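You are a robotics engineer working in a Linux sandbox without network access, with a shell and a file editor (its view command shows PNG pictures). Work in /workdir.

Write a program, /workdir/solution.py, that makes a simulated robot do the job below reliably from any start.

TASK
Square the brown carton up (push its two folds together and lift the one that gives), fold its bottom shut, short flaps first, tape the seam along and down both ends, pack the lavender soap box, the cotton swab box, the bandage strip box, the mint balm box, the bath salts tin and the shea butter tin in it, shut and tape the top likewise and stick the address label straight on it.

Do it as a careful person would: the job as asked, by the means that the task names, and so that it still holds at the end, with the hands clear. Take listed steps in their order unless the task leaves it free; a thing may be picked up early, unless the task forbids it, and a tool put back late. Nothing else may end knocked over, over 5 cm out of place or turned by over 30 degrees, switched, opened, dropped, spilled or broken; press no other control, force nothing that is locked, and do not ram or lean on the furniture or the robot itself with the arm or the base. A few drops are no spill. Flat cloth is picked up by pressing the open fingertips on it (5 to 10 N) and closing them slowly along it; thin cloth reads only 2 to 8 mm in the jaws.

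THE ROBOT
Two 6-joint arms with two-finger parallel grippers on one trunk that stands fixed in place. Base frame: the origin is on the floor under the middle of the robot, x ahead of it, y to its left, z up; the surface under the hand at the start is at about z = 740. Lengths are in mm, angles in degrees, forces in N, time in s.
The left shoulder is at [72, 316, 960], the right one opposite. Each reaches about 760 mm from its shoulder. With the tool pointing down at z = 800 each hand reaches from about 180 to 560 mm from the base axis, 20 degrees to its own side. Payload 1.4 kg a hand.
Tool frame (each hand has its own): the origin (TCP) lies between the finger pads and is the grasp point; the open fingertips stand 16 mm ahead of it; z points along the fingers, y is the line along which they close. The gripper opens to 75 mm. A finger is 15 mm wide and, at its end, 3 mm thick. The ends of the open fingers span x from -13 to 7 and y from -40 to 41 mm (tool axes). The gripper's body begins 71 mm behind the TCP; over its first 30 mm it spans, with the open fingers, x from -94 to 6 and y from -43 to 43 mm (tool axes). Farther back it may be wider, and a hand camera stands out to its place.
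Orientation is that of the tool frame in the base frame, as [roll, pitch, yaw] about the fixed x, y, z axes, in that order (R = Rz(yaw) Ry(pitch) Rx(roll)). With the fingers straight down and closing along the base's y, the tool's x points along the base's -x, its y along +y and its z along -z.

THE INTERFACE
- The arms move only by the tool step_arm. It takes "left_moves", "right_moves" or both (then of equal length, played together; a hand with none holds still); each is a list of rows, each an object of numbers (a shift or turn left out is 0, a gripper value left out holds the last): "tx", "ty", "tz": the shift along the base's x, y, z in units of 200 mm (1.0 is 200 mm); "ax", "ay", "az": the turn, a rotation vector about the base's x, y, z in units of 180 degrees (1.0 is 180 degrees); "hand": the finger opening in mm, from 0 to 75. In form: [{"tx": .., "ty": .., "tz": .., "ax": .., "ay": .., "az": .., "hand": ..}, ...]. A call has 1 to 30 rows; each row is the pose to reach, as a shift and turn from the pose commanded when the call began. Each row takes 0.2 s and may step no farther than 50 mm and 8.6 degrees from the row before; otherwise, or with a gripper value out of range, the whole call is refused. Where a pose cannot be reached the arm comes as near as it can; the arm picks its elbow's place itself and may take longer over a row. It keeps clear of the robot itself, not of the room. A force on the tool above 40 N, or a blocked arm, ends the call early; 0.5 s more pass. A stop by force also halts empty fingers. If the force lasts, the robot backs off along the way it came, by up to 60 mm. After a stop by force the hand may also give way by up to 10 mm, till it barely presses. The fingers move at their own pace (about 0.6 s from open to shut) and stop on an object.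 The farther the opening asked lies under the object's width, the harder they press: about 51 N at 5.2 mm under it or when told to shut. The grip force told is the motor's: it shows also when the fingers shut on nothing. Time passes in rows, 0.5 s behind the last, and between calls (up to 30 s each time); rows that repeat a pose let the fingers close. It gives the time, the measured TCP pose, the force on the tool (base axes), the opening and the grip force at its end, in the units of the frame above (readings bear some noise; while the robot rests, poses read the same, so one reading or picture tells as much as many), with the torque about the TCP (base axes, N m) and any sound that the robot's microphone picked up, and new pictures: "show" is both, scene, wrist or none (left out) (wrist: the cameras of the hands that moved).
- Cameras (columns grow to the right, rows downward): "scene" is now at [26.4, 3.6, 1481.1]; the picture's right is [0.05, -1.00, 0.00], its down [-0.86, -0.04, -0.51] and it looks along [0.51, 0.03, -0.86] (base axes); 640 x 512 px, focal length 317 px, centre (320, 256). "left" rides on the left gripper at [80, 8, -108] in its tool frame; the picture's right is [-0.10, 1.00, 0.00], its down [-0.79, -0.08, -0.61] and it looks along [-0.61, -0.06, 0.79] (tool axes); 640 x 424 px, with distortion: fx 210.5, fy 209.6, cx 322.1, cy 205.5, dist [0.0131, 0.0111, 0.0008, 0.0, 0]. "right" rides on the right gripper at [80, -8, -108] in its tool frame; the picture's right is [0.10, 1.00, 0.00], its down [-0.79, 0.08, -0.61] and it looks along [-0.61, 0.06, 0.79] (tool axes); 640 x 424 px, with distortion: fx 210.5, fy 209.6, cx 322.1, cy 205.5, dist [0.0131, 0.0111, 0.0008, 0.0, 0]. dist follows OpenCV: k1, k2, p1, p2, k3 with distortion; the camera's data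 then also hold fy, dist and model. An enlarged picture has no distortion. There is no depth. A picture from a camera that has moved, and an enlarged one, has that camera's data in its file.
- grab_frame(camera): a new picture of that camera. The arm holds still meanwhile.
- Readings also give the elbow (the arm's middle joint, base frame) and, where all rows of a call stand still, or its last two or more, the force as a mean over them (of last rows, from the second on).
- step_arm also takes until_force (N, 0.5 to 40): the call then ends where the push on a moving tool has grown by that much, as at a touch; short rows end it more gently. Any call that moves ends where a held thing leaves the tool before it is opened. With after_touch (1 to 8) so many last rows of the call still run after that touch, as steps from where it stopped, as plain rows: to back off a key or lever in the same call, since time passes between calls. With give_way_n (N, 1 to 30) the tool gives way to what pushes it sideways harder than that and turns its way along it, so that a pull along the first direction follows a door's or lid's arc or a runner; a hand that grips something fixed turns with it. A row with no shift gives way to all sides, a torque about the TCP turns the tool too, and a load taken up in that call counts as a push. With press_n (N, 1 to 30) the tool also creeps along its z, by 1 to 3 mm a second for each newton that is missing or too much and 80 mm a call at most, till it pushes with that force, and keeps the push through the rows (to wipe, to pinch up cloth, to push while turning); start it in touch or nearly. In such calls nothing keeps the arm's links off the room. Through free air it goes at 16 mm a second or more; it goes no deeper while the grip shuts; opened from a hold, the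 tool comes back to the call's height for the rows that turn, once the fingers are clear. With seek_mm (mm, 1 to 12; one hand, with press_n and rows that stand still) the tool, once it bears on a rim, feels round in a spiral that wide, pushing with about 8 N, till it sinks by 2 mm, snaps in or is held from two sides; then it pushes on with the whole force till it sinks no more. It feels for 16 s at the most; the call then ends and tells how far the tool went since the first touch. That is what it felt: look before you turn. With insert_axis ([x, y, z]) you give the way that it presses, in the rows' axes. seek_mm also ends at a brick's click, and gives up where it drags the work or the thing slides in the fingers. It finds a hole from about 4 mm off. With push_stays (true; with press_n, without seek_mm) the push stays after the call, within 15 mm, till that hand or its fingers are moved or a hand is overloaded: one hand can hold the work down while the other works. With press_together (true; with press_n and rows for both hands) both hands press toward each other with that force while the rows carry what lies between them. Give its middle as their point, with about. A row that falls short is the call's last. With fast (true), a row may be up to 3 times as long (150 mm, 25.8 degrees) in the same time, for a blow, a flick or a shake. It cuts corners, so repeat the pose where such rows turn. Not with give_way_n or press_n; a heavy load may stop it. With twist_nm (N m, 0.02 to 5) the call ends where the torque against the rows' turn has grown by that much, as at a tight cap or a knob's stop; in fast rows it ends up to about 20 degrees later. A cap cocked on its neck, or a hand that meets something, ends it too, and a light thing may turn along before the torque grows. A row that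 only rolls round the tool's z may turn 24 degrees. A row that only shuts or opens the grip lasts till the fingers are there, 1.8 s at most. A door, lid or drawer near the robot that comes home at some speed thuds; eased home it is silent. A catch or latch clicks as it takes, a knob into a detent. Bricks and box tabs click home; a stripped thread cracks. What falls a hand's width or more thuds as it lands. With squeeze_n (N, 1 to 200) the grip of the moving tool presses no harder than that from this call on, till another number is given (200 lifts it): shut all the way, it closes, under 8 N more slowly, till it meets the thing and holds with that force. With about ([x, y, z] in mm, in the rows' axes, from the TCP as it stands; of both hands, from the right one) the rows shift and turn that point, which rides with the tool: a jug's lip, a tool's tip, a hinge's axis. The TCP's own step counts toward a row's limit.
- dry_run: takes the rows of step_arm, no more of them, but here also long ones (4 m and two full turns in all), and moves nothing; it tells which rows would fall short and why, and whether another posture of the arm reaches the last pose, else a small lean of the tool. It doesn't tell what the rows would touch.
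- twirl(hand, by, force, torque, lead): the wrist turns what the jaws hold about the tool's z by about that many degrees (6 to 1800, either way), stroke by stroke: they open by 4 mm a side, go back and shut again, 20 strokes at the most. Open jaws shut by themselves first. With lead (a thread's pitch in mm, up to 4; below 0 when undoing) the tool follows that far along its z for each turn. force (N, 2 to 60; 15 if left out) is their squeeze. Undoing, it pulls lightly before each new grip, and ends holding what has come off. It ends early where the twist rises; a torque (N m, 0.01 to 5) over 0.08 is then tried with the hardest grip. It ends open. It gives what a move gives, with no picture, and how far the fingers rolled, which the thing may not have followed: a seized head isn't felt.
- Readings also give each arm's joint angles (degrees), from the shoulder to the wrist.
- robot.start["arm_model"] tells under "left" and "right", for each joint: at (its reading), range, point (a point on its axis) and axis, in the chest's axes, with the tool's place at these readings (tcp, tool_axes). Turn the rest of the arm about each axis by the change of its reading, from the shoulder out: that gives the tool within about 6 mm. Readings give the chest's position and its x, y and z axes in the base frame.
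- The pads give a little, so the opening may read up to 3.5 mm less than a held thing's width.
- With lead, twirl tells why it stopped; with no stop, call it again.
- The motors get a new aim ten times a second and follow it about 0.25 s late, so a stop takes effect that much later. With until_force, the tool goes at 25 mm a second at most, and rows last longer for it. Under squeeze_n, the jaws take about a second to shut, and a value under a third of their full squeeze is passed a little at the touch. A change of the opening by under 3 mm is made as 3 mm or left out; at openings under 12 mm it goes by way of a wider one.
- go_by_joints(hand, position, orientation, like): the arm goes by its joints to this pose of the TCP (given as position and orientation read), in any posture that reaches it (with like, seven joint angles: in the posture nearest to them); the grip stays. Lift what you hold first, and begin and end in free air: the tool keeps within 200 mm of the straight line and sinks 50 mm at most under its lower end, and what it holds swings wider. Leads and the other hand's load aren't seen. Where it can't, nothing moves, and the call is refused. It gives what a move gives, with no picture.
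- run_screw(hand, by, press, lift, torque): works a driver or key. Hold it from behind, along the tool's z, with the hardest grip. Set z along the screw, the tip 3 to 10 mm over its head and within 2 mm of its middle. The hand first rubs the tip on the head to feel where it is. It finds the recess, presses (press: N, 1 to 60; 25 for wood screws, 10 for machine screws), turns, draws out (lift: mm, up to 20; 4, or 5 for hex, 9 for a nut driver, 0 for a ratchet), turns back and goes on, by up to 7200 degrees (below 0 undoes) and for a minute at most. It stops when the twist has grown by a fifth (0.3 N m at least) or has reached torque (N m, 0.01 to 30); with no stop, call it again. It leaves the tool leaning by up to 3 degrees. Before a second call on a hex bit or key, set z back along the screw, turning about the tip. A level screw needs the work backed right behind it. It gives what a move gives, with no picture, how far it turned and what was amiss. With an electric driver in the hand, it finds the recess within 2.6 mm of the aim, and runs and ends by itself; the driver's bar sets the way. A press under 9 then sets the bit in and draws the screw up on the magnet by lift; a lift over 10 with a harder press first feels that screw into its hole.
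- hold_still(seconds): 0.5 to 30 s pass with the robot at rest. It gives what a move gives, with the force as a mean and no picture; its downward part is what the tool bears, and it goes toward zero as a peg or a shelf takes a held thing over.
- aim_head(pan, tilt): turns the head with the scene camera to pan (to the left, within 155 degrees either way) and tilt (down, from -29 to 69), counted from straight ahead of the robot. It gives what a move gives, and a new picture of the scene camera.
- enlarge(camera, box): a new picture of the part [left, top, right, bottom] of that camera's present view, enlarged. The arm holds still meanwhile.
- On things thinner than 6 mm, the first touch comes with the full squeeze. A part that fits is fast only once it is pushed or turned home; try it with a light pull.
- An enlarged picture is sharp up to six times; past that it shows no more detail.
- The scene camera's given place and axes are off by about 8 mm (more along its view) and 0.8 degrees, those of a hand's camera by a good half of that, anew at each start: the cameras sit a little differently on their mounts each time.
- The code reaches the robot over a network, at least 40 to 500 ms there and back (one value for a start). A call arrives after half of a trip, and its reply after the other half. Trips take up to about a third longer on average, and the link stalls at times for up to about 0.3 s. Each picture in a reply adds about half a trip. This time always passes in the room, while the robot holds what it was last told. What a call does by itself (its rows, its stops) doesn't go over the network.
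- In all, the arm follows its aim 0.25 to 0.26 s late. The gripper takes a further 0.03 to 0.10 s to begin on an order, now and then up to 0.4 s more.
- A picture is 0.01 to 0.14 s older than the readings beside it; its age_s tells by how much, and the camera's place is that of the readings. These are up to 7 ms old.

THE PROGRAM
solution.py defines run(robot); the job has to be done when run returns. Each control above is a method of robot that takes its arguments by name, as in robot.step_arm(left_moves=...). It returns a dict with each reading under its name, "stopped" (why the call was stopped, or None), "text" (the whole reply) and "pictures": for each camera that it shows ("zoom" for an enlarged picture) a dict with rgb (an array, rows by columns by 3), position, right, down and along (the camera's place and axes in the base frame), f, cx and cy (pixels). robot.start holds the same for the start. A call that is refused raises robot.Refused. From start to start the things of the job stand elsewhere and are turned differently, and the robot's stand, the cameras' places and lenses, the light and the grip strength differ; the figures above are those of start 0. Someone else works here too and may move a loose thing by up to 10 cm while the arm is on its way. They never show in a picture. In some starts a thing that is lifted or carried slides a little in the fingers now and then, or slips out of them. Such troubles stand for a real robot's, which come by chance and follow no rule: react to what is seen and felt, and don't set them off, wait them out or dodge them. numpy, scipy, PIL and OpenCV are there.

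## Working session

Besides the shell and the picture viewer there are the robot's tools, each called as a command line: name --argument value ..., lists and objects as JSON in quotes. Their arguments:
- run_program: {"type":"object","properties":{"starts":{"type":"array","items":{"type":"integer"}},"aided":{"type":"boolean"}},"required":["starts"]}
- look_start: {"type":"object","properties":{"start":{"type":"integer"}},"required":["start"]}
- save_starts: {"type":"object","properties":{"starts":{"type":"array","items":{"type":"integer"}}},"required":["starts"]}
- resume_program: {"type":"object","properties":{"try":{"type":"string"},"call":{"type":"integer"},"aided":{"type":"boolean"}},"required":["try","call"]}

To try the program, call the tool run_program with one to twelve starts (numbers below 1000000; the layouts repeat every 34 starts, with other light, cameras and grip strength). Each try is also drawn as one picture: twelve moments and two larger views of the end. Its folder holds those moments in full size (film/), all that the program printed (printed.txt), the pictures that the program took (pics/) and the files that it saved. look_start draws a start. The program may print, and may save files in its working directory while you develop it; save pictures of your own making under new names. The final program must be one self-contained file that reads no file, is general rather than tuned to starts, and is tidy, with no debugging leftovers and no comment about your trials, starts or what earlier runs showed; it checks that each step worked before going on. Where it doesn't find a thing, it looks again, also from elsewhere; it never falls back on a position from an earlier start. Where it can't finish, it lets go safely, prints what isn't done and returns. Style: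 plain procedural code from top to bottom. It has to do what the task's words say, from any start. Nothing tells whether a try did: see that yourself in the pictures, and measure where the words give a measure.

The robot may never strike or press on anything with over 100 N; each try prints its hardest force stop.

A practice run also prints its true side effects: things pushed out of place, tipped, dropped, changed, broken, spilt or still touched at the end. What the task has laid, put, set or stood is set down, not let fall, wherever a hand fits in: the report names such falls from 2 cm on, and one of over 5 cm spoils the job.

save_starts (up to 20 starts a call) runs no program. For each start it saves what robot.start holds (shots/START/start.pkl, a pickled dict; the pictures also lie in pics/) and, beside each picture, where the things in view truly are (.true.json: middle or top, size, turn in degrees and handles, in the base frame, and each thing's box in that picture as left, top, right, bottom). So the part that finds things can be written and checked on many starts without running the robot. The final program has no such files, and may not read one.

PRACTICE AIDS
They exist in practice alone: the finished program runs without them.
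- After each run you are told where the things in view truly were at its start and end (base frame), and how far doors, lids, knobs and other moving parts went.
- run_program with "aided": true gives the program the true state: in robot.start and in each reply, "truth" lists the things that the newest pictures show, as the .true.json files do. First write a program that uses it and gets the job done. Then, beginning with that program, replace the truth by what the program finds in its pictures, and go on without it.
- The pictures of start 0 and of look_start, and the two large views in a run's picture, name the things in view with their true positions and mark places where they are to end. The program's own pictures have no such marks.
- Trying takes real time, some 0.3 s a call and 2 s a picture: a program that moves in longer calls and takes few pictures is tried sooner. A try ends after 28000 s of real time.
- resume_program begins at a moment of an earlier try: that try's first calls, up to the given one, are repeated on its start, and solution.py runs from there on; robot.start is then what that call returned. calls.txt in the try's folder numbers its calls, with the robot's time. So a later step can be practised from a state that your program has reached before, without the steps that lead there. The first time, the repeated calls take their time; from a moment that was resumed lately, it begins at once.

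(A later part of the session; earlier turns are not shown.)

```bash
cd /workdir; wc -l src/*.py; ls runs | tail -5
```

```text
  195 src/a_kin.py
  140 src/b_motion.py
  107 src/c_vision.py
  103 src/d_calib.py
  163 src/e_things.py
  107 src/f_square.py
  105 src/g_shut.py
  195 src/h_tape.py
   61 src/i_turn.py
  188 src/j_pack.py
  113 src/k_label.py
   26 src/mk.py
  133 src/y_dbg.py
  135 src/z_run.py
 1771 total
082_start1
082_start16
082_start26
082_start9
083_start9
```

```bash
cd /workdir/src; cat j_pack.py z_run.py y_dbg.py mk.py
```

```text
# ---------------------------------------------------------------- packing

FLOOR, RIM = TABLE + 8, TABLE + UPRIGHT + FLAP
# Each slot: toward which end it lies (0: in the middle), and whether in the far row. They are filled in this order.
SLOTS = {'box': [(1, True), (-1, True), (1, False), (-1, False)], 'tin': [(0, True), (0, False)]}


def hand_points(target, opening):
    """Points on the outline of the fingers, the gripper's body and its camera."""
    fingers = [(x, s * (opening / 2 + thick), z) for z, back, thick in ((16, -5, 3), (1, -18, 6), (-14, -32, 8), (-40, -62, 17), (-55, -94, 25))
               for x in np.linspace(back, 6, 4) for s in (-1, 1)]
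    body = [(x, y, z) for x in (-94, -44, 6) for y in (-43, 0, 43) for z in (-71, -101)]
    camera = [(x, y, z) for x in (68, 92) for y in (-19, 19) for z in (-97, -119)]
    motor = [(x, y, z) for x, y in ((-73, 0), (-13, 0), (-43, 30), (-43, -30)) for z in (-130, -166, -196)]
    return target[0] + np.array(fingers + body + camera + motor) @ target[1].T


def clearance(points, name):
    """How far some points stay from the board, the open carton and all items still to pack but the named one."""
    solids = [(state['carton'], (LENGTH, WIDTH, RIM))]
    solids += [(box, ITEMS[other][0] + BOARD * Z) for other, box in state['items'].items() if other != name]
    least = points[:, 2].min() - BOARD
    for (place, yaw), size in solids:
        beyond = np.abs((points - level(place, 0)) @ rot(Z, yaw)) - size * vec(0.5, 0.5, 1)
        least = min(least, beyond.max(1).min())
    return least


def hold_height(name):
    return max(ITEMS[name][0][2] - 12, 25)


def opening_for(name):
    return min(ITEMS[name][0][1] + 22, 75)


def room_for(name, target):
    """How far the left hand stays from its joints' limits, and its open fingers from all else, as it comes down on an item."""
    room = min(margin('left', up(target, h)) for h in (0, 60))
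    return room, min(clearance(hand_points(up(target, h), opening_for(name)), name) for h in (0, 20, 40, 60)) if room > 2 else 0


def plan_grasp(name, box, leans, back, spare=0):
    """The left hand's best pose on an item, back mm short of its middle, and its lean: across a box, or from any side on a tin.
    None if all are out of reach."""
    best = -np.inf, None
    for yaw in np.arange(0, 360, 20) if name.endswith('tin') else (box[1], box[1] + 180):
        for lean in leans:
            for tilt in (0, -6, 6, -12, 12):
                place = spot((level(box[0], BOARD), yaw), -back, 0, hold_height(name) + abs(tilt) / 3 + max(0, lean - 50) / 1.5)
                target = place, rot(frame(yaw)[0], tilt) @ slant(lean, yaw)
                room, free = room_for(name, target)
                merit = min(room, 12) / 2 + min(free, 8) - abs(tilt) - abs(lean - leans[0]) / 2
                if room > 2 + spare and free > 2.5 + spare and merit > best[0]:
                    best = merit, (target, lean)
    return best[1]


def packing_grasp(name, box, spare=0):
    """A grasp with which the hand also fits into the carton."""
    return plan_grasp(name, box, *(((0, -7, 7, 14), 0) if name.endswith('tin') else ((35, 28, 42, 50), 10)), spare)


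def outline(name, place, yaw):
    return patch(level(place, BOARD + 20), yaw, *ITEMS[name][0][:2], 5).reshape(-1, 3)


def holds_item():
    return 'taken from' in state and abs(gap('left') - ITEMS[state['item']][0][1]) < 9


def take_item(robot, name, target, height):
    """Grips an item, after a last look whether it is still there, and lifts it to a height."""
    box, above, state['item'] = state['items'][name], (level(target[0], height), target[1]), name
    move(robot, left=[(level(target[0], RIM + 70), target[1]), up(target, 60)], grips={'left': opening_for(name)}, rest=1)
    seen = item_in(look(robot, level(box[0], BOARD + 20), 110), name, box[0], 30, 0.42)
    if seen is None or norm(seen[0] - box[0]) > 5:
        doubt(box, 'the ' + name)
    lead(robot, left=target, mm=12, rest=1)
    grip(robot, 'left', 0, squeeze_n=12)
    hands('gripped', ['left'])  # dbg
    state['taken from'] = target
    for goal, mm in (up(target, 60), 12), (above, 25):
        if not holds_item():
            raise Mishap(f'the {name} is not in the fingers')
        move(robot, left=goal, mm=mm, rest=1)


def set_down(robot, way):
    """Carries an item to the start of a way and down it, lets go and comes back up."""
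    move(robot, left=way[0], mm=25, deg=6, rest=1)
    try:
        lead(robot, 8, left=way[1:], mm=10, deg=4, rest=1)
    except Mishap as mishap:
        print(f'The {state["item"]} has come down early: {mishap}.')
    hands('down', ['left']); see('down', pose('left')[0], half=180)  # dbg
    del state['taken from']
    grip(robot, 'left', ITEMS[state['item']][0][1] + 10)
    start = up(pose('left'), 22)
    move(robot, left=[start] + [target for target in way[::-1] if target[0][2] > start[0][2]], mm=14, deg=5)
    park(robot, 'left')


def way_in(name, slot, lean):
    """The left hand's poses from above the open carton down to a slot, its heel and its camera passing the rim one by one."""
    (end, far), (length, width, _) = slot, ITEMS[name][0]
    box, low = state['carton'], FLOOR + hold_height(name) + 6
    yaw = box[1] + (180 if end < 0 else 0)

    def at(along, across, z, tilt):
        R = rot(frame(box[1])[0], tilt) @ slant(np.clip(lean, 35, 40) if end else np.clip(lean, -3, 3), yaw)
        return level(spot(box, (end or 1) * along, across), z), R
    across, tilt = (70 - width / 2, 20) if far else (-18, 2)
    if end:
        last = 95 - length / 2
        inner = 46 if (0, far) in state['slots']['tin'] else last
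        way = [(38, 0, RIM + 60, 0), (38, 0, RIM + 18, 0), (57, 0, RIM - 14, 0), (57, 0, RIM - 40, 0), (inner, 0.15 * across, RIM - 75, 0.2 * tilt),
               (inner, 0.85 * across, low + 38, 0.8 * tilt), (max(inner, 50), across, low + 14, tilt), (last, across, low + tilt / 5, tilt)]
    else:
        way = [(-6, 0, RIM + 65, 0), (-6, 0, RIM - 60, 0), (2, 0.25 * across, RIM - 84, 0.3 * tilt),
               (2, 0.9 * across, low + 42, 0.9 * tilt), (-3, across, low + 20, tilt), (-4, across, low + tilt / 5, tilt)]
    return [at(*w) for w in way]


def put_in(robot, name):
    """Packs an item. False if the hand cannot take it in a way that also fits into the carton."""
    grasp, slots = packing_grasp(name, state['items'][name]), state['slots'][name[-3:]]
    if grasp is None:
        return False
    say('packing', name, grasp[1], bearing(-grasp[0][1][:, 0]))  # dbg
    way = way_in(name, slots[0], grasp[1])
    take_item(robot, name, grasp[0], way[0][0][2])
    set_down(robot, way)
    del state['items'][name], slots[0]
    return True


def lift_near(robot, name):
    """Lifts an item to a free place where it can be taken for packing. False if there is no such way."""
    box = state['items'][name]
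    grasp = plan_grasp(name, box, (0, 15, 30, 42, 50, 56), 6 if name.endswith('tin') else 20)
    for turn in (0, 30, -30, 60, -60) if grasp else ():
        for place in state['places']:
            there = place + rot(Z, turn) @ (grasp[0][0] - box[0]), rot(Z, turn) @ grasp[0][1]
            if (clearance(outline(name, place, box[1] + turn), name) > 10 and min(room_for(name, there)) > 4
                    and packing_grasp(name, (place, box[1] + turn), 3)):
                say('lifting', name, grasp[1], place, turn)  # dbg
                take_item(robot, name, grasp[0], there[0][2] + 80)
                set_down(robot, [up(there, h) for h in (80, 30, 2)])
                state['items'][name] = place, box[1] + turn
                return True
    return False


def draw_near(robot, name):
    """A fingertip on its top draws a box to a free place where it can be taken. False if there is no such way."""
    box, (length, width, height) = state['items'][name], ITEMS[name][0]
    outward = unit(level(box[0] - arm_base('left', AS_READ)[0], 0))
    near_edge = 1 / np.max(np.abs(outward @ rot(Z, box[1]))[:2] / vec(length / 2, width / 2))
    for place in sorted(state['places'], key=lambda place: norm(place - box[0])) if name.endswith('box') else ():
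        way = np.linspace(level(box[0], BOARD + height), level(place, BOARD + height), 6)
        if (norm(place - box[0]) < 25 or clearance(np.vstack([outline(name, p, box[1]) for p in way[1:]]), name) < 5
                or not packing_grasp(name, (place, box[1]), 3)):
            continue
        for lean, back, roll in product((15, 22, 28, 33), (-6, 0, near_edge - 20), (0, 60, -60, 90, -90, 113, -113)):
            R, path = slant(lean, bearing(outward)) @ rot(Z, roll), way - back * outward
            poses = [tip_pose(p, R) for p in (path[0] + 30 * Z, *path)]
            if all(margin('left', p) > 2.5 and clearance(hand_points(p, 0), name) > 5 for p in poses):
                say('drawing', name, lean, back, roll, place)  # dbg
                state['item'] = name
                move(robot, left=[up(poses[0], 150), poses[0]], grips={'left': 0})
                move(robot, left=[poses[1], pushing('left', path[0], R, -4 * Z)], mm=7, rest=1)
                move(robot, left=[pushing('left', p, R, 2 * unit(place - box[0]) - 4 * Z) for p in path], mm=8, rest=1)
                hands('drawn', ['left'])  # dbg
                move(robot, left=[up(pose('left'), h) for h in (0, 50)], mm=12)
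                park(robot, 'left')
                return True
    return False


def pack_next(robot):
    """Packs an item or brings one into reach; the boxes go first, as far as they can."""
    for kind, way in product(SLOTS, (put_in, lift_near, draw_near)):
        if any(way(robot, name) for name in list(state['items']) if name.endswith(kind)):
            return
    raise Trouble('the hand does not reach the ' + ', the '.join(state['items']))


# ---------------------------------------------------------------- the job

def let_go(robot):
    """Puts back what a hand still carries, opens the fingers a little and parks both hands."""
    for _ in range(3):
        try:
            if holds_item():
                set_down(robot, [up(state['taken from'], h) for h in (RIM + 30 - BOARD, 60, 2)])
            for hand in ('left',) if holds_gun() else SIDE:
                p, R = pose(hand)
                move(robot, **{hand: (p, R)}, mm=12, rest=3, grips={hand: gap(hand) + 12})
                move(robot, **{hand: (p - 30 * R[:, 2], R)}, mm=12)
            park(robot, *('left',) if holds_gun() else SIDE)
            if holds_gun():
                lay_gun(robot)
            break
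        except (Mishap, robot.Refused) as mishap:
            print(f'While letting go: {mishap}.')
    for key in ('flipped', 'taken from'):
        state.pop(key, None)


def attempt(robot, action, *details):
    """Whether an action has gone through without a mishap; after one, the hands are clear again."""
    try:
        action(robot, *details)
        return True
    except Mishap as mishap:
        print(f'Mishap: {mishap}.')
        say('MISHAP', mishap)  # dbg
        let_go(robot)
        return False


def reshape(robot, shape, action, *details):
    """Repeats an action on the carton till it shows the new shape."""
    for _ in range(4):
        before = state['shape']
        smooth = attempt(robot, action, *details)
        find_carton(robot, before, shape, mm=50 if smooth else 120, deg=16 if smooth else 32)
        say(creases())  # dbg
        if state['shape'] == shape:
            return
    raise Trouble('the carton does not take its shape')


def survey(robot):
    look_wide(robot)
    label = find_label(robot, vec(500, -410), 140)
    state['label'] = label = find_label(robot, label[0], 20)
    state['gun'] = find_gun(robot, label[0] + vec(-120, 109, 0), 0)
    state['carton'] = level(label[0] + vec(-20, 400, 0), TABLE), -90
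    find_carton(robot, 'flat', mm=130, deg=28)


def square_up(robot):
    reshape(robot, 'tube', open_tube)


def stand_bottom_up(robot):
    reshape(robot, (BOTTOM_UP, OPEN), stand_up, closing_place())
    bring_to(robot, closing_place(), 25, 8)


def fold_shut(robot):
    height = state['shape'][0]
    reshape(robot, (height, CREASED), crease_short_flaps)
    reshape(robot, (height, FOLDED), fold_long_flaps)


def tape(robot):
    height = state['shape'][0]
    for _ in range(6):
        attempt(robot, tape_once)
        find_carton(robot, (height, FOLDED), (height, SHUT))
        if state['shape'] == (height, SHUT) and tape_shows(robot):
            return
    raise Trouble('the tape does not hold')


def turn_upright(robot):
    place, yaw = packing_place()
    reshape(robot, 'one end shut', tip_over)
    reshape(robot, (UPRIGHT, OPEN), stand_up, (place, max(yaw, -120)))
    carry(robot, packing_place())


def pack(robot):
    near, shoulder = state['label'][0] + vec(10, 805, 0), arm_base('left', AS_READ)[0]
    items = state['items'] = {name: find_item(robot, name, near, 220) for name in ITEMS}
    among = [a[0] + t * (b[0] - a[0]) for a, b in combinations(items.values(), 2) for t in (1 / 3, 2 / 3)]
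    state['places'] = sorted([place for place, _ in items.values()] + among, key=lambda place: norm(place - shoulder))
    state['slots'] = {kind: list(slots) for kind, slots in SLOTS.items()}
    for _ in range(24):
        attempt(robot, pack_next)
        find_carton(robot, mm=30, deg=10)
        inside()  # dbg
        if not items:
            return
        if state['item'] in items:
            items[state['item']] = find_item(robot, state['item'], items[state['item']][0], 150)
    raise Trouble('the ' + ', the '.join(items) + ' could not be packed')


def put_gun_back(robot):
    if not any(attempt(robot, shift_gun, state['gun home'], 20, 12) for _ in range(4)):
        raise Trouble('the tape gun does not stay in the hand')


def label_carton(robot):
    if not any(attempt(robot, stick_label) for _ in range(3)):
        raise Trouble('the label does not stay in the hand')


JOB = (('calibrating', calibrate), ('finding the things', survey), ('squaring the carton up', square_up),
       ('standing it bottom up', stand_bottom_up), ('folding the bottom shut', fold_shut), ('taping the bottom', tape),
       ('turning it upright', turn_upright), ('packing', pack), ('bringing it back', lambda robot: carry(robot, closing_place())),
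       ('folding the top shut', fold_shut), ('taping the top', tape), ('putting the tape gun back', put_gun_back),
       ('sticking the label on', label_carton))


def run(robot):
    robot = harness(robot)  # dbg
    begin(robot)
    for number, (name, step) in enumerate(JOB):
        if skipped(number, name): continue  # dbg
        try:
            step(robot)
        except (Trouble, robot.Refused) as trouble:
            let_go(robot)
            print(f'Stopped at {name}: {trouble}. Not done: {", ".join(name for name, _ in JOB[number:])}.')
            say('STOPPED', trouble)  # dbg
            break
    else: skipped(len(JOB), 'end')  # dbg
    finished()  # dbg
# ---------------------------------------------------------------- debug harness (not in the final build)
import base64, pickle, time
np.set_printoptions(suppress=True, linewidth=200)
DBG = {'calls': 0, 'truth': {}, 'log': {}, 'first': 0, 'last': 999}


class Counting:
    def __init__(self, robot):
        self.robot, self.start, self.Refused = robot, robot.start, robot.Refused

    def __getattr__(self, name):
        def call(**k):
            DBG['calls'] += 1
            reply = getattr(self.robot, name)(**k)
            t = reply.get('truth')
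            if t and reply.get('pictures'):
                DBG['truth'] = {x['name'].replace('brown carton ', ''): x for x in (t['things'] if isinstance(t, dict) else t)}
                DBG['log'][DBG['calls']] = DBG['truth']
            return reply
        return call


def fmt(a):
    if isinstance(a, (np.ndarray, list, tuple)):
        try:
            return '[' + ' '.join(f'{x:.1f}'.rstrip('0').rstrip('.') for x in np.ravel(np.array(a, float))) + ']'
        except Exception:
            return str(a)
    if isinstance(a, dict):
        return f"{fmt(a['centre'])} y{a['yaw']} t{a['tilt']}"
    return f'{a:.2f}' if isinstance(a, (float, np.floating)) else str(a)


DBG['out'] = open('log.txt', 'w')


def say(*a):
    print(f"#{DBG['calls']}", *[fmt(x) for x in a], file=DBG['out'], flush=True)


def called(now, stopped):
    if stopped or now.get('heard'):
        say('  !!', str(stopped)[:150] if stopped else '', now.get('heard') or '')


def looked(reply):
    pass


def true_middle(shape):
    c = DBG['truth'].get('brown carton')
    if not c:
        return None
    p, yaw = vec(*c['centre']), c['yaw']
    v = frame(yaw)[1]
    if shape == 'flat':
        return p + 77 * frame(yaw)[0], yaw
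    if shape == 'tube':
        return p, yaw
    if shape == 'one end shut':
        return p - 37 * v, yaw
    return p + (75 if p[2] > 840 else -75) * v, yaw


def noted(name, p, yaw, *scores):
    t = true_middle(name) if name in LYING or isinstance(name, tuple) else (vec(*DBG['truth'][name]['centre']), DBG['truth'][name]['yaw']) if name in DBG['truth'] else None
    if p is None:
        say('  saw no', name, '' if t is None else t[0])
    else:
        say('  saw', str(name), p[:2], f'{yaw:.1f}', 'score', *scores, *([] if t is None else ['err', (p - t[0])[:2], f'{wrapped(yaw - t[1], 180):.1f}']))


def creases():
    c = DBG['truth'].get('brown carton')
    s = '' if c is None else f"c{fmt(c['centre'])} y{c['yaw']} t{c['tilt']} "
    return s + ' '.join(''.join(w[0] for w in k.split()) + f"={v['now']:.0f}" for k, v in DBG['truth'].items()
                        if 'now' in v and ('wall' not in k or k == 'left wall'))


def hands(tag='', which=('left', 'right')):
    s = ''
    for h in which:
        (p, R), (pa, Ra) = pose(h), aim(h)
        s += f" | {h[0]} p{fmt(p.round(0))} e{fmt((p - pa).round(0))} a{fmt(rotvec(R @ Ra.T).round(0))} F{fmt(np.round(state['now'][h + '_wrist_force']))} g{gap(h):.0f}"
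    say(tag, s)


def see(tag, point=None, half=220):
    if DBG.get('quiet'):
        return
    look(DBG['robot'], state['carton'][0] + 120 * Z if point is None else point, half)
    say(tag, creases())


def harness(robot):
    DBG['robot'] = Counting(robot)
    return DBG['robot']


def skipped(i, name):
    robot = DBG['robot']
    if i == 0 and 'resume' in DBG:
        saved = pickle.loads(base64.b64decode(DBG['resume']))
        DBG['first'], DBG['calls'] = saved.pop('_stage'), saved.pop('_call')
        state.update(saved)
    pickle.dump(DBG['log'], open('truth.pkl', 'wb'))
    if i < DBG['first'] or i > DBG['last'] + 1:
        return True
    if i > DBG['first']:
        wait(robot, 0.5)
        saved = {k: v for k, v in state.items() if k != 'now'}
        saved['wide'] = {k: v for k, v in state['wide'].items() if k != 'rgb'}
        pickle.dump({**saved, '_stage': i, '_call': DBG['calls']}, open(f'ck{i}.pkl', 'wb'))
    say(f"== stage {i} {name} t={state['now']['t']:.0f}")
    return i > DBG['last']


def finished():
    look_wide(DBG['robot'])
    say('END', creases()); say('END', DBG['truth'].get('address label'), DBG['truth'].get('red tape gun'))
    DBG['out'].close()
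    if DBG.get('blind'):
        DBG['robot'].aim_head(pan=120, tilt=-25)
    pickle.dump(DBG['log'], open('truth.pkl', 'wb'))


def inside():
    t = true_middle((98, OPEN))
    if t:
        say('  in:', *[f"{n[:4]}{fmt(((x['centre'] - level(t[0], FLOOR)) @ rot(Z, t[1])).round(0))}{wrapped(x['yaw'] - t[1], 180):.0f}/{x['tilt']}"
                       for n, x in DBG['truth'].items() if n in ITEMS and norm((x['centre'] - t[0])[:2]) < 130])


#!/usr/bin/env python3
"""mk.py final | mk.py [last=N] [quiet] [from=RUN_DIR:STAGE] [extra.py]"""
import sys, glob, base64, pickle, re, py_compile, os
os.chdir('/workdir/src')
args = sys.argv[1:]
parts = sorted(f for f in glob.glob('[a-x]_*.py'))
text = ''.join(open(f).read() for f in parts)
main = open('z_run.py').read()
if 'final' in args:
    text = ''.join(l for l in (text + main).splitlines(True) if not l.rstrip().endswith('# dbg'))
    text = text.rstrip() + '\n'
else:
    text += open('y_dbg.py').read() + main
    for a in args:
        if a.startswith('last='): text += f"\nDBG['last'] = {int(a[5:])}\n"
        elif a == 'quiet': text += "\nDBG['quiet'] = True\n"
        elif a.startswith('from='):
            d, i = a[5:].split(':')
            d = (glob.glob(f'/workdir/runs/{d}') or glob.glob(f'/workdir/runs/{d}*'))[0]
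            raw = open(f'{d}/ck{i}.pkl', 'rb').read()
            text += f"\nDBG['resume'] = {base64.b64encode(raw)!r}\n"
            print('resume', os.path.basename(d), 'call', pickle.loads(raw)['_call'])
        else: text += '\n' + open(a).read()
open('/workdir/solution.py', 'w').write(text)
py_compile.compile('/workdir/solution.py', doraise=True)
os.system('python3 -m pyflakes /workdir/solution.py 2>/dev/null')
```

```bash
cd /workdir/src; cat a_kin.py b_motion.py
```

```text
"""Squares up a flat carton, shuts and tapes its bottom, packs six toiletries, shuts and tapes its top and labels it."""
from itertools import combinations, product

import cv2
import numpy as np
from scipy.optimize import least_squares
from scipy.spatial.transform import Rotation

TABLE = 740.0
X, Y, Z = np.eye(3)
SIDE = {'left': 1.0, 'right': -1.0}
state = {}


class Trouble(Exception):
    """A step that has not worked and cannot be put right."""


class Mishap(Trouble):
    """Something has slipped, moved or got in the way, and the step may be tried again."""


# ---------------------------------------------------------------- geometry

def vec(*a):
    return np.array(a, float)


def norm(v):
    return float(np.linalg.norm(v))


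def unit(v):
    return v / norm(v)


def cs(deg):
    return np.cos(np.radians(deg)), np.sin(np.radians(deg))


def wrapped(deg, period=360):
    return (deg + period / 2) % period - period / 2


def bearing(v):
    return np.degrees(np.arctan2(v[1], v[0]))


def level(p, z):
    return vec(p[0], p[1], z)


def from_rotvec(deg):
    return cv2.Rodrigues(np.radians(deg))[0]


def rotvec(R):
    return np.degrees(Rotation.from_matrix(R).as_rotvec())


def rot(axis, deg):
    return from_rotvec(unit(axis) * deg)


def frame(yaw):
    """The long axis (u, to the right) and the short axis (v, away) of a thing that is turned by yaw."""
    c, s = cs(yaw)
    return vec(c, s, 0), vec(-s, c, 0)


def spot(box, along=0.0, across=0.0, height=0.0):
    """A point given in the axes of a box, which is a place and a yaw."""
    u, v = frame(box[1])
    return box[0] + along * u + across * v + height * Z


def partway(a, b, t):
    return a[0] + (b[0] - a[0]) * t, a[1] + (b[1] - a[1]) * t


def close_to(a, b, mm, deg):
    return norm((a[0] - b[0])[:2]) < mm and abs(wrapped(a[1] - b[1], 180)) < deg


def tool_axes(z, x):
    """The tool's orientation with the fingers along z and the camera's side toward x."""
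    z = unit(z)
    x = unit(x - z * (x @ z))
    return np.column_stack([x, np.cross(z, x), z])


def slant(lean, yaw):
    """Fingers that lean from straight down toward the bearing yaw, the camera behind them."""
    d = frame(yaw)[0]
    return tool_axes(cs(lean)[1] * d - cs(lean)[0] * Z, -cs(lean)[0] * d - cs(lean)[1] * Z)


def up(target, h):
    return target[0] + h * Z, target[1]


def between(a, b, t):
    return a[0] + (b[0] - a[0]) * t, from_rotvec(rotvec(b[1] @ a[1].T) * t) @ a[1]


# ---------------------------------------------------------------- the arms

LO, HI = vec(-148, -88, 2, -88, 2, -118), vec(173, 118, 175, 88, 178, 118)
SHOULDER_OUT, UPPER, FORE, FORE_OFF, WRIST, HAND = 20.0, 264.0, 245.0, 60.0, 73.7, vec(43.5, 0, 166.5)
STIFFNESS = vec(200, 350, 225, 14, 12, 10)
FINGERTIP = vec(0, 0, 16)
DOWN = slant(0, 0)
PARK = {hand: (vec(200, 520 * s, 1020), DOWN) for hand, s in SIDE.items()}
# An arm's errors: six joint offsets, the shift and the turn of its base, and the sag of its wrist.
AS_READ = np.zeros(13)


def arm_base(hand, errors):
    return vec(60, 300 * SIDE[hand], 960) + errors[6:9], from_rotvec(errors[9:12])


def chain(hand, q, errors=None):
    """Shoulder, elbow, the two wrist joints, TCP and tool axes for six motor angles."""
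    errors = state['errors'][hand] if errors is None else errors
    s, (base, R) = SIDE[hand], arm_base(hand, errors)
    q = q + errors[:6]
    R = R @ rot(Z, -s * q[0])
    shoulder = base + R @ vec(SHOULDER_OUT, 0, 0)
    R = R @ rot(Y, q[1])
    elbow = shoulder + R @ vec(0, 0, UPPER)
    R = R @ rot(Y, q[2])
    wrist = elbow + R @ vec(-FORE_OFF, 0, FORE)
    R = R @ rot(Y, q[3] + errors[12] * cs(q[1:4].sum())[1])
    heel = wrist + R @ vec(0, 0, WRIST)
    R = R @ rot(X, -s * (q[4] - 90)) @ rot(Z, -s * q[5])
    return shoulder, elbow, wrist, heel, heel + R @ HAND, R


def solve_arm(hand, target, errors=None):
    """The motor angles for a TCP pose, and the least distance to a joint limit in degrees (below 0: out of reach)."""
    errors = state['errors'][hand] if errors is None else errors
    s, (base, B) = SIDE[hand], arm_base(hand, errors)
    w = (target[0] - target[1] @ HAND - base) @ B
    A = rot(Z, -bearing(w)) @ B.T @ target[1]
    side = -np.degrees(np.arcsin(np.clip(A[1, 2], -1, 1)))
    pitch = wrapped(np.degrees(np.arctan2(A[0, 2], A[2, 2])) - 135) + 135
    roll = bearing(((rot(Y, pitch) @ rot(X, side)).T @ A)[:, 0])
    r, h = np.hypot(w[0], w[1]) - SHOULDER_OUT - WRIST * cs(pitch)[1], w[2] - WRIST * cs(pitch)[0]
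    fore, reach = np.hypot(FORE, FORE_OFF), np.hypot(r, h)
    bend = np.arccos(np.clip((reach ** 2 - UPPER ** 2 - fore ** 2) / (2 * UPPER * fore), -1, 1))
    q2 = np.degrees(np.arctan2(r, h) - np.arctan2(fore * np.sin(bend), UPPER + fore * np.cos(bend)))
    q3 = np.degrees(bend + np.arctan2(FORE_OFF, FORE))
    q4 = pitch - errors[12] * cs(pitch)[1] - q2 - q3
    q = vec(-s * bearing(w), q2, q3, q4, 90 - s * side, -s * roll) - errors[:6]
    return q, min(np.min(q - LO), np.min(HI - q), (UPPER + fore - 6 - reach) / 1.5)


def margin(hand, target):
    return solve_arm(hand, target)[1]


def eased(hand, target, spare=1.5):
    """The pose with the least change of the tool's roll and lean that the arm can reach."""
    (p, R), (q, room) = target, solve_arm(hand, target)
    if room >= spare:
        return target
    R = R @ rot(Z, SIDE[hand] * (q[5] - np.clip(q[5], LO[5] + spare + 1, HI[5] - spare - 1)))
    axis = np.cross(p - arm_base(hand, AS_READ)[0], Z)
    for lean in np.arange(0, 70, 0.5):
        for sign in (1, -1):
            if margin(hand, (p, rot(axis, sign * lean) @ R)) >= spare:
                return p, rot(axis, sign * lean) @ R
    return target


def braced(hand, target, loads):
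    """The command that brings the soft arm onto the target under loads, given as (place, force on the tool)."""
    p, R = eased(hand, target)
    q = solve_arm(hand, (p, R))[0]
    moved = [chain(hand, q + 0.01 * e)[4:] for e in np.eye(6)]
    p, R = chain(hand, q)[4:]
    work = [sum(f @ (a + B @ R.T @ (place - p) - place) for place, f in loads) for a, B in moved]
    torque = np.array(work) / np.radians(0.01) / 1000
    return chain(hand, q - np.degrees(torque / STIFFNESS))[4:]


def tip_pose(place, R, point=FINGERTIP):
    return place - R @ point, R


def pushing(hand, place, R, push):
    """The command with which the fingertips stay at a place and push with the given force."""
    return braced(hand, tip_pose(place, eased(hand, tip_pose(place, R))[1]), [(place, -push)])


# ---------------------------------------------------------------- moving

def motor_angles(hand):
    now = state['now']
    R = Rotation.from_euler('xyz', now[hand + '_orientation'], degrees=True).as_matrix()
    return solve_arm(hand, (vec(*now[hand + '_position']), R), AS_READ)[0]


def pose(hand):
    """Where the TCP truly is."""
    return chain(hand, motor_angles(hand))[4:]


def aim(hand):
    """Where the TCP was last told to be."""
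    return chain(hand, state['aim'][hand])[4:]


def tip(hand):
    p, R = pose(hand)
    return p + R @ FINGERTIP


def gap(hand):
    return float(state['now'][hand + '_finger_gap'])


def begin(robot):
    state.update(now=robot.start, errors={hand: AS_READ for hand in SIDE}, camera_error=np.zeros(6), heard='', doubted=(Z, 0))
    state['aim'] = {hand: motor_angles(hand) for hand in SIDE}


def wait(robot, seconds):
    state['now'] = robot.hold_still(seconds=seconds)


def play(robot, rows, grips=None, **options):
    """Sends true poses, a list for each hand, in calls of 30 rows at most."""
    angles = {hand: [solve_arm(hand, target)[0] for target in poses] for hand, poses in rows.items()}
    for first in range(0, len(next(iter(rows.values()))), 30):
        moves = {}
        for hand in rows:
            p0, R0 = chain(hand, state['aim'][hand], AS_READ)[4:]
            moves[hand + '_moves'] = []
            for q in angles[hand][first:first + 30]:
                p, R = chain(hand, q, AS_READ)[4:]
                row = dict(zip(('tx', 'ty', 'tz', 'ax', 'ay', 'az'), np.r_[(p - p0) / 200, rotvec(R @ R0.T) / 180].tolist()))
                if grips and hand in grips:
                    row['hand'] = float(np.clip(grips[hand], 0, 75))
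                moves[hand + '_moves'].append(row)
        now = state['now'] = robot.step_arm(**moves, **options)
        state['heard'] += str(now.get('heard', ''))
        cut_short = now['stopped'] or next((key for key in now if 'out of reach' in key), None)
        for hand in rows:
            state['aim'][hand] = motor_angles(hand) if cut_short else angles[hand][first:first + 30][-1]
        called(now, cut_short)  # dbg
        if now['stopped']:
            raise Mishap(now['stopped'])
        if cut_short:
            return


def round_by_wrist(hand, a, b):
    """Eight poses from a to b. A wide turn goes the way that the wrist's joints allow."""
    qa, qb = solve_arm(hand, a)[0], solve_arm(hand, b)[0]
    if norm(rotvec(b[1] @ a[1].T)) < 50 and abs(qa[5] - qb[5]) < 90:
        return [between(a, b, t) for t in np.arange(1, 9) / 8]
    return [(a[0] + (b[0] - a[0]) * t, chain(hand, qa + (qb - qa) * t)[5]) for t in np.arange(1, 8) / 8] + [b]


def steps(a, b, mm, deg):
    return max(norm(b[0] - a[0]) / mm, norm(rotvec(b[1] @ a[1].T)) / deg, 1e-3)


def move(robot, left=None, right=None, mm=35.0, deg=7.0, rest=0, grips=None, **options):
    """Moves one hand or both through a pose or a list of poses, by mm and deg a row; two lists are played in step."""
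    ways = {hand: [aim(hand)] + [eased(hand, target) for target in (way if isinstance(way, list) else [way])]
            for hand, way in (('left', left), ('right', right)) if way is not None}
    count = max(len(way) for way in ways.values())
    for hand, way in ways.items():
        way += way[-1:] * (count - len(way))
        ways[hand] = way[:1] + [target for a, b in zip(way, way[1:]) for target in round_by_wrist(hand, a, b)]
    legs = 8 * (count - 1)
    length = np.cumsum([0] + [max(steps(way[i], way[i + 1], mm, deg) for way in ways.values()) for i in range(legs)])
    rows = {hand: [aim(hand)] for hand in ways}
    for u in np.interp(np.linspace(0, length[-1], int(np.ceil(length[-1])) + 1)[1:], length, np.arange(legs + 1)):
        i = min(int(u), legs - 1)
        ends = {hand: (rows[hand][-1], eased(hand, between(way[i], way[i + 1], u - i), 1.0)) for hand, way in ways.items()}
        parts = int(np.ceil(max(steps(a, b, 47, 8.1) for a, b in ends.values())))
        for hand, (a, b) in ends.items():
            rows[hand] += [between(a, b, (k + 1) / parts) for k in range(parts)]
    play(robot, {hand: poses[1:] + poses[-1:] * rest for hand, poses in rows.items()}, grips, **options)


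def move_both(robot, pose_of, way, **options):
    """Moves both hands through the poses that pose_of(hand, *w) gives for each w of the way."""
    move(robot, **{hand: [pose_of(hand, *w) for w in way] for hand in SIDE}, **options)


def grip(robot, hand, opening, **options):
    play(robot, {hand: [aim(hand)] * 2}, {hand: opening}, **options)


def pinch_flap(robot, squeeze):
    grip(robot, 'left', 0, squeeze_n=squeeze)
    if not 1 < gap('left') < 9:
        raise Mishap('the fingers have missed the flap')


def lag(hand, most=45.0):
    """The shift and turn by which the command leads the hand."""
    (p, R), (pa, Ra) = pose(hand), aim(hand)
    k = most / max(most, norm(pa - p))
    return k * (pa - p), k * rotvec(Ra @ R.T)


def shifted(target, bias):
    return target[0] + bias[0], from_rotvec(bias[1]) @ target[1]


def lead(robot, most=45.0, left=None, right=None, **options):
    """Moves like move(), the command leading by as much as the hand has lagged so far."""
    ways = {hand: [shifted(eased(hand, target), lag(hand, most)) for target in (way if isinstance(way, list) else [way])]
            for hand, way in (('left', left), ('right', right)) if way is not None}
    move(robot, **ways, **options)


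def bear_down(robot, hand, place, R, force):
    """Presses the fingertips on a level face; gives their place as felt."""
    for _ in range(2):
        move(robot, **{hand: pushing(hand, place, R, -force * Z)}, mm=7, rest=1)
        place = level(place, tip(hand)[2])
    return place


def park(robot, *hands):
    """Takes the hands up and out of the head camera's way."""
    move(robot, **{hand: [up(aim(hand), max(0, 1020 - aim(hand)[0][2])), PARK[hand]] for hand in hands or SIDE}, mm=45, deg=8)
```

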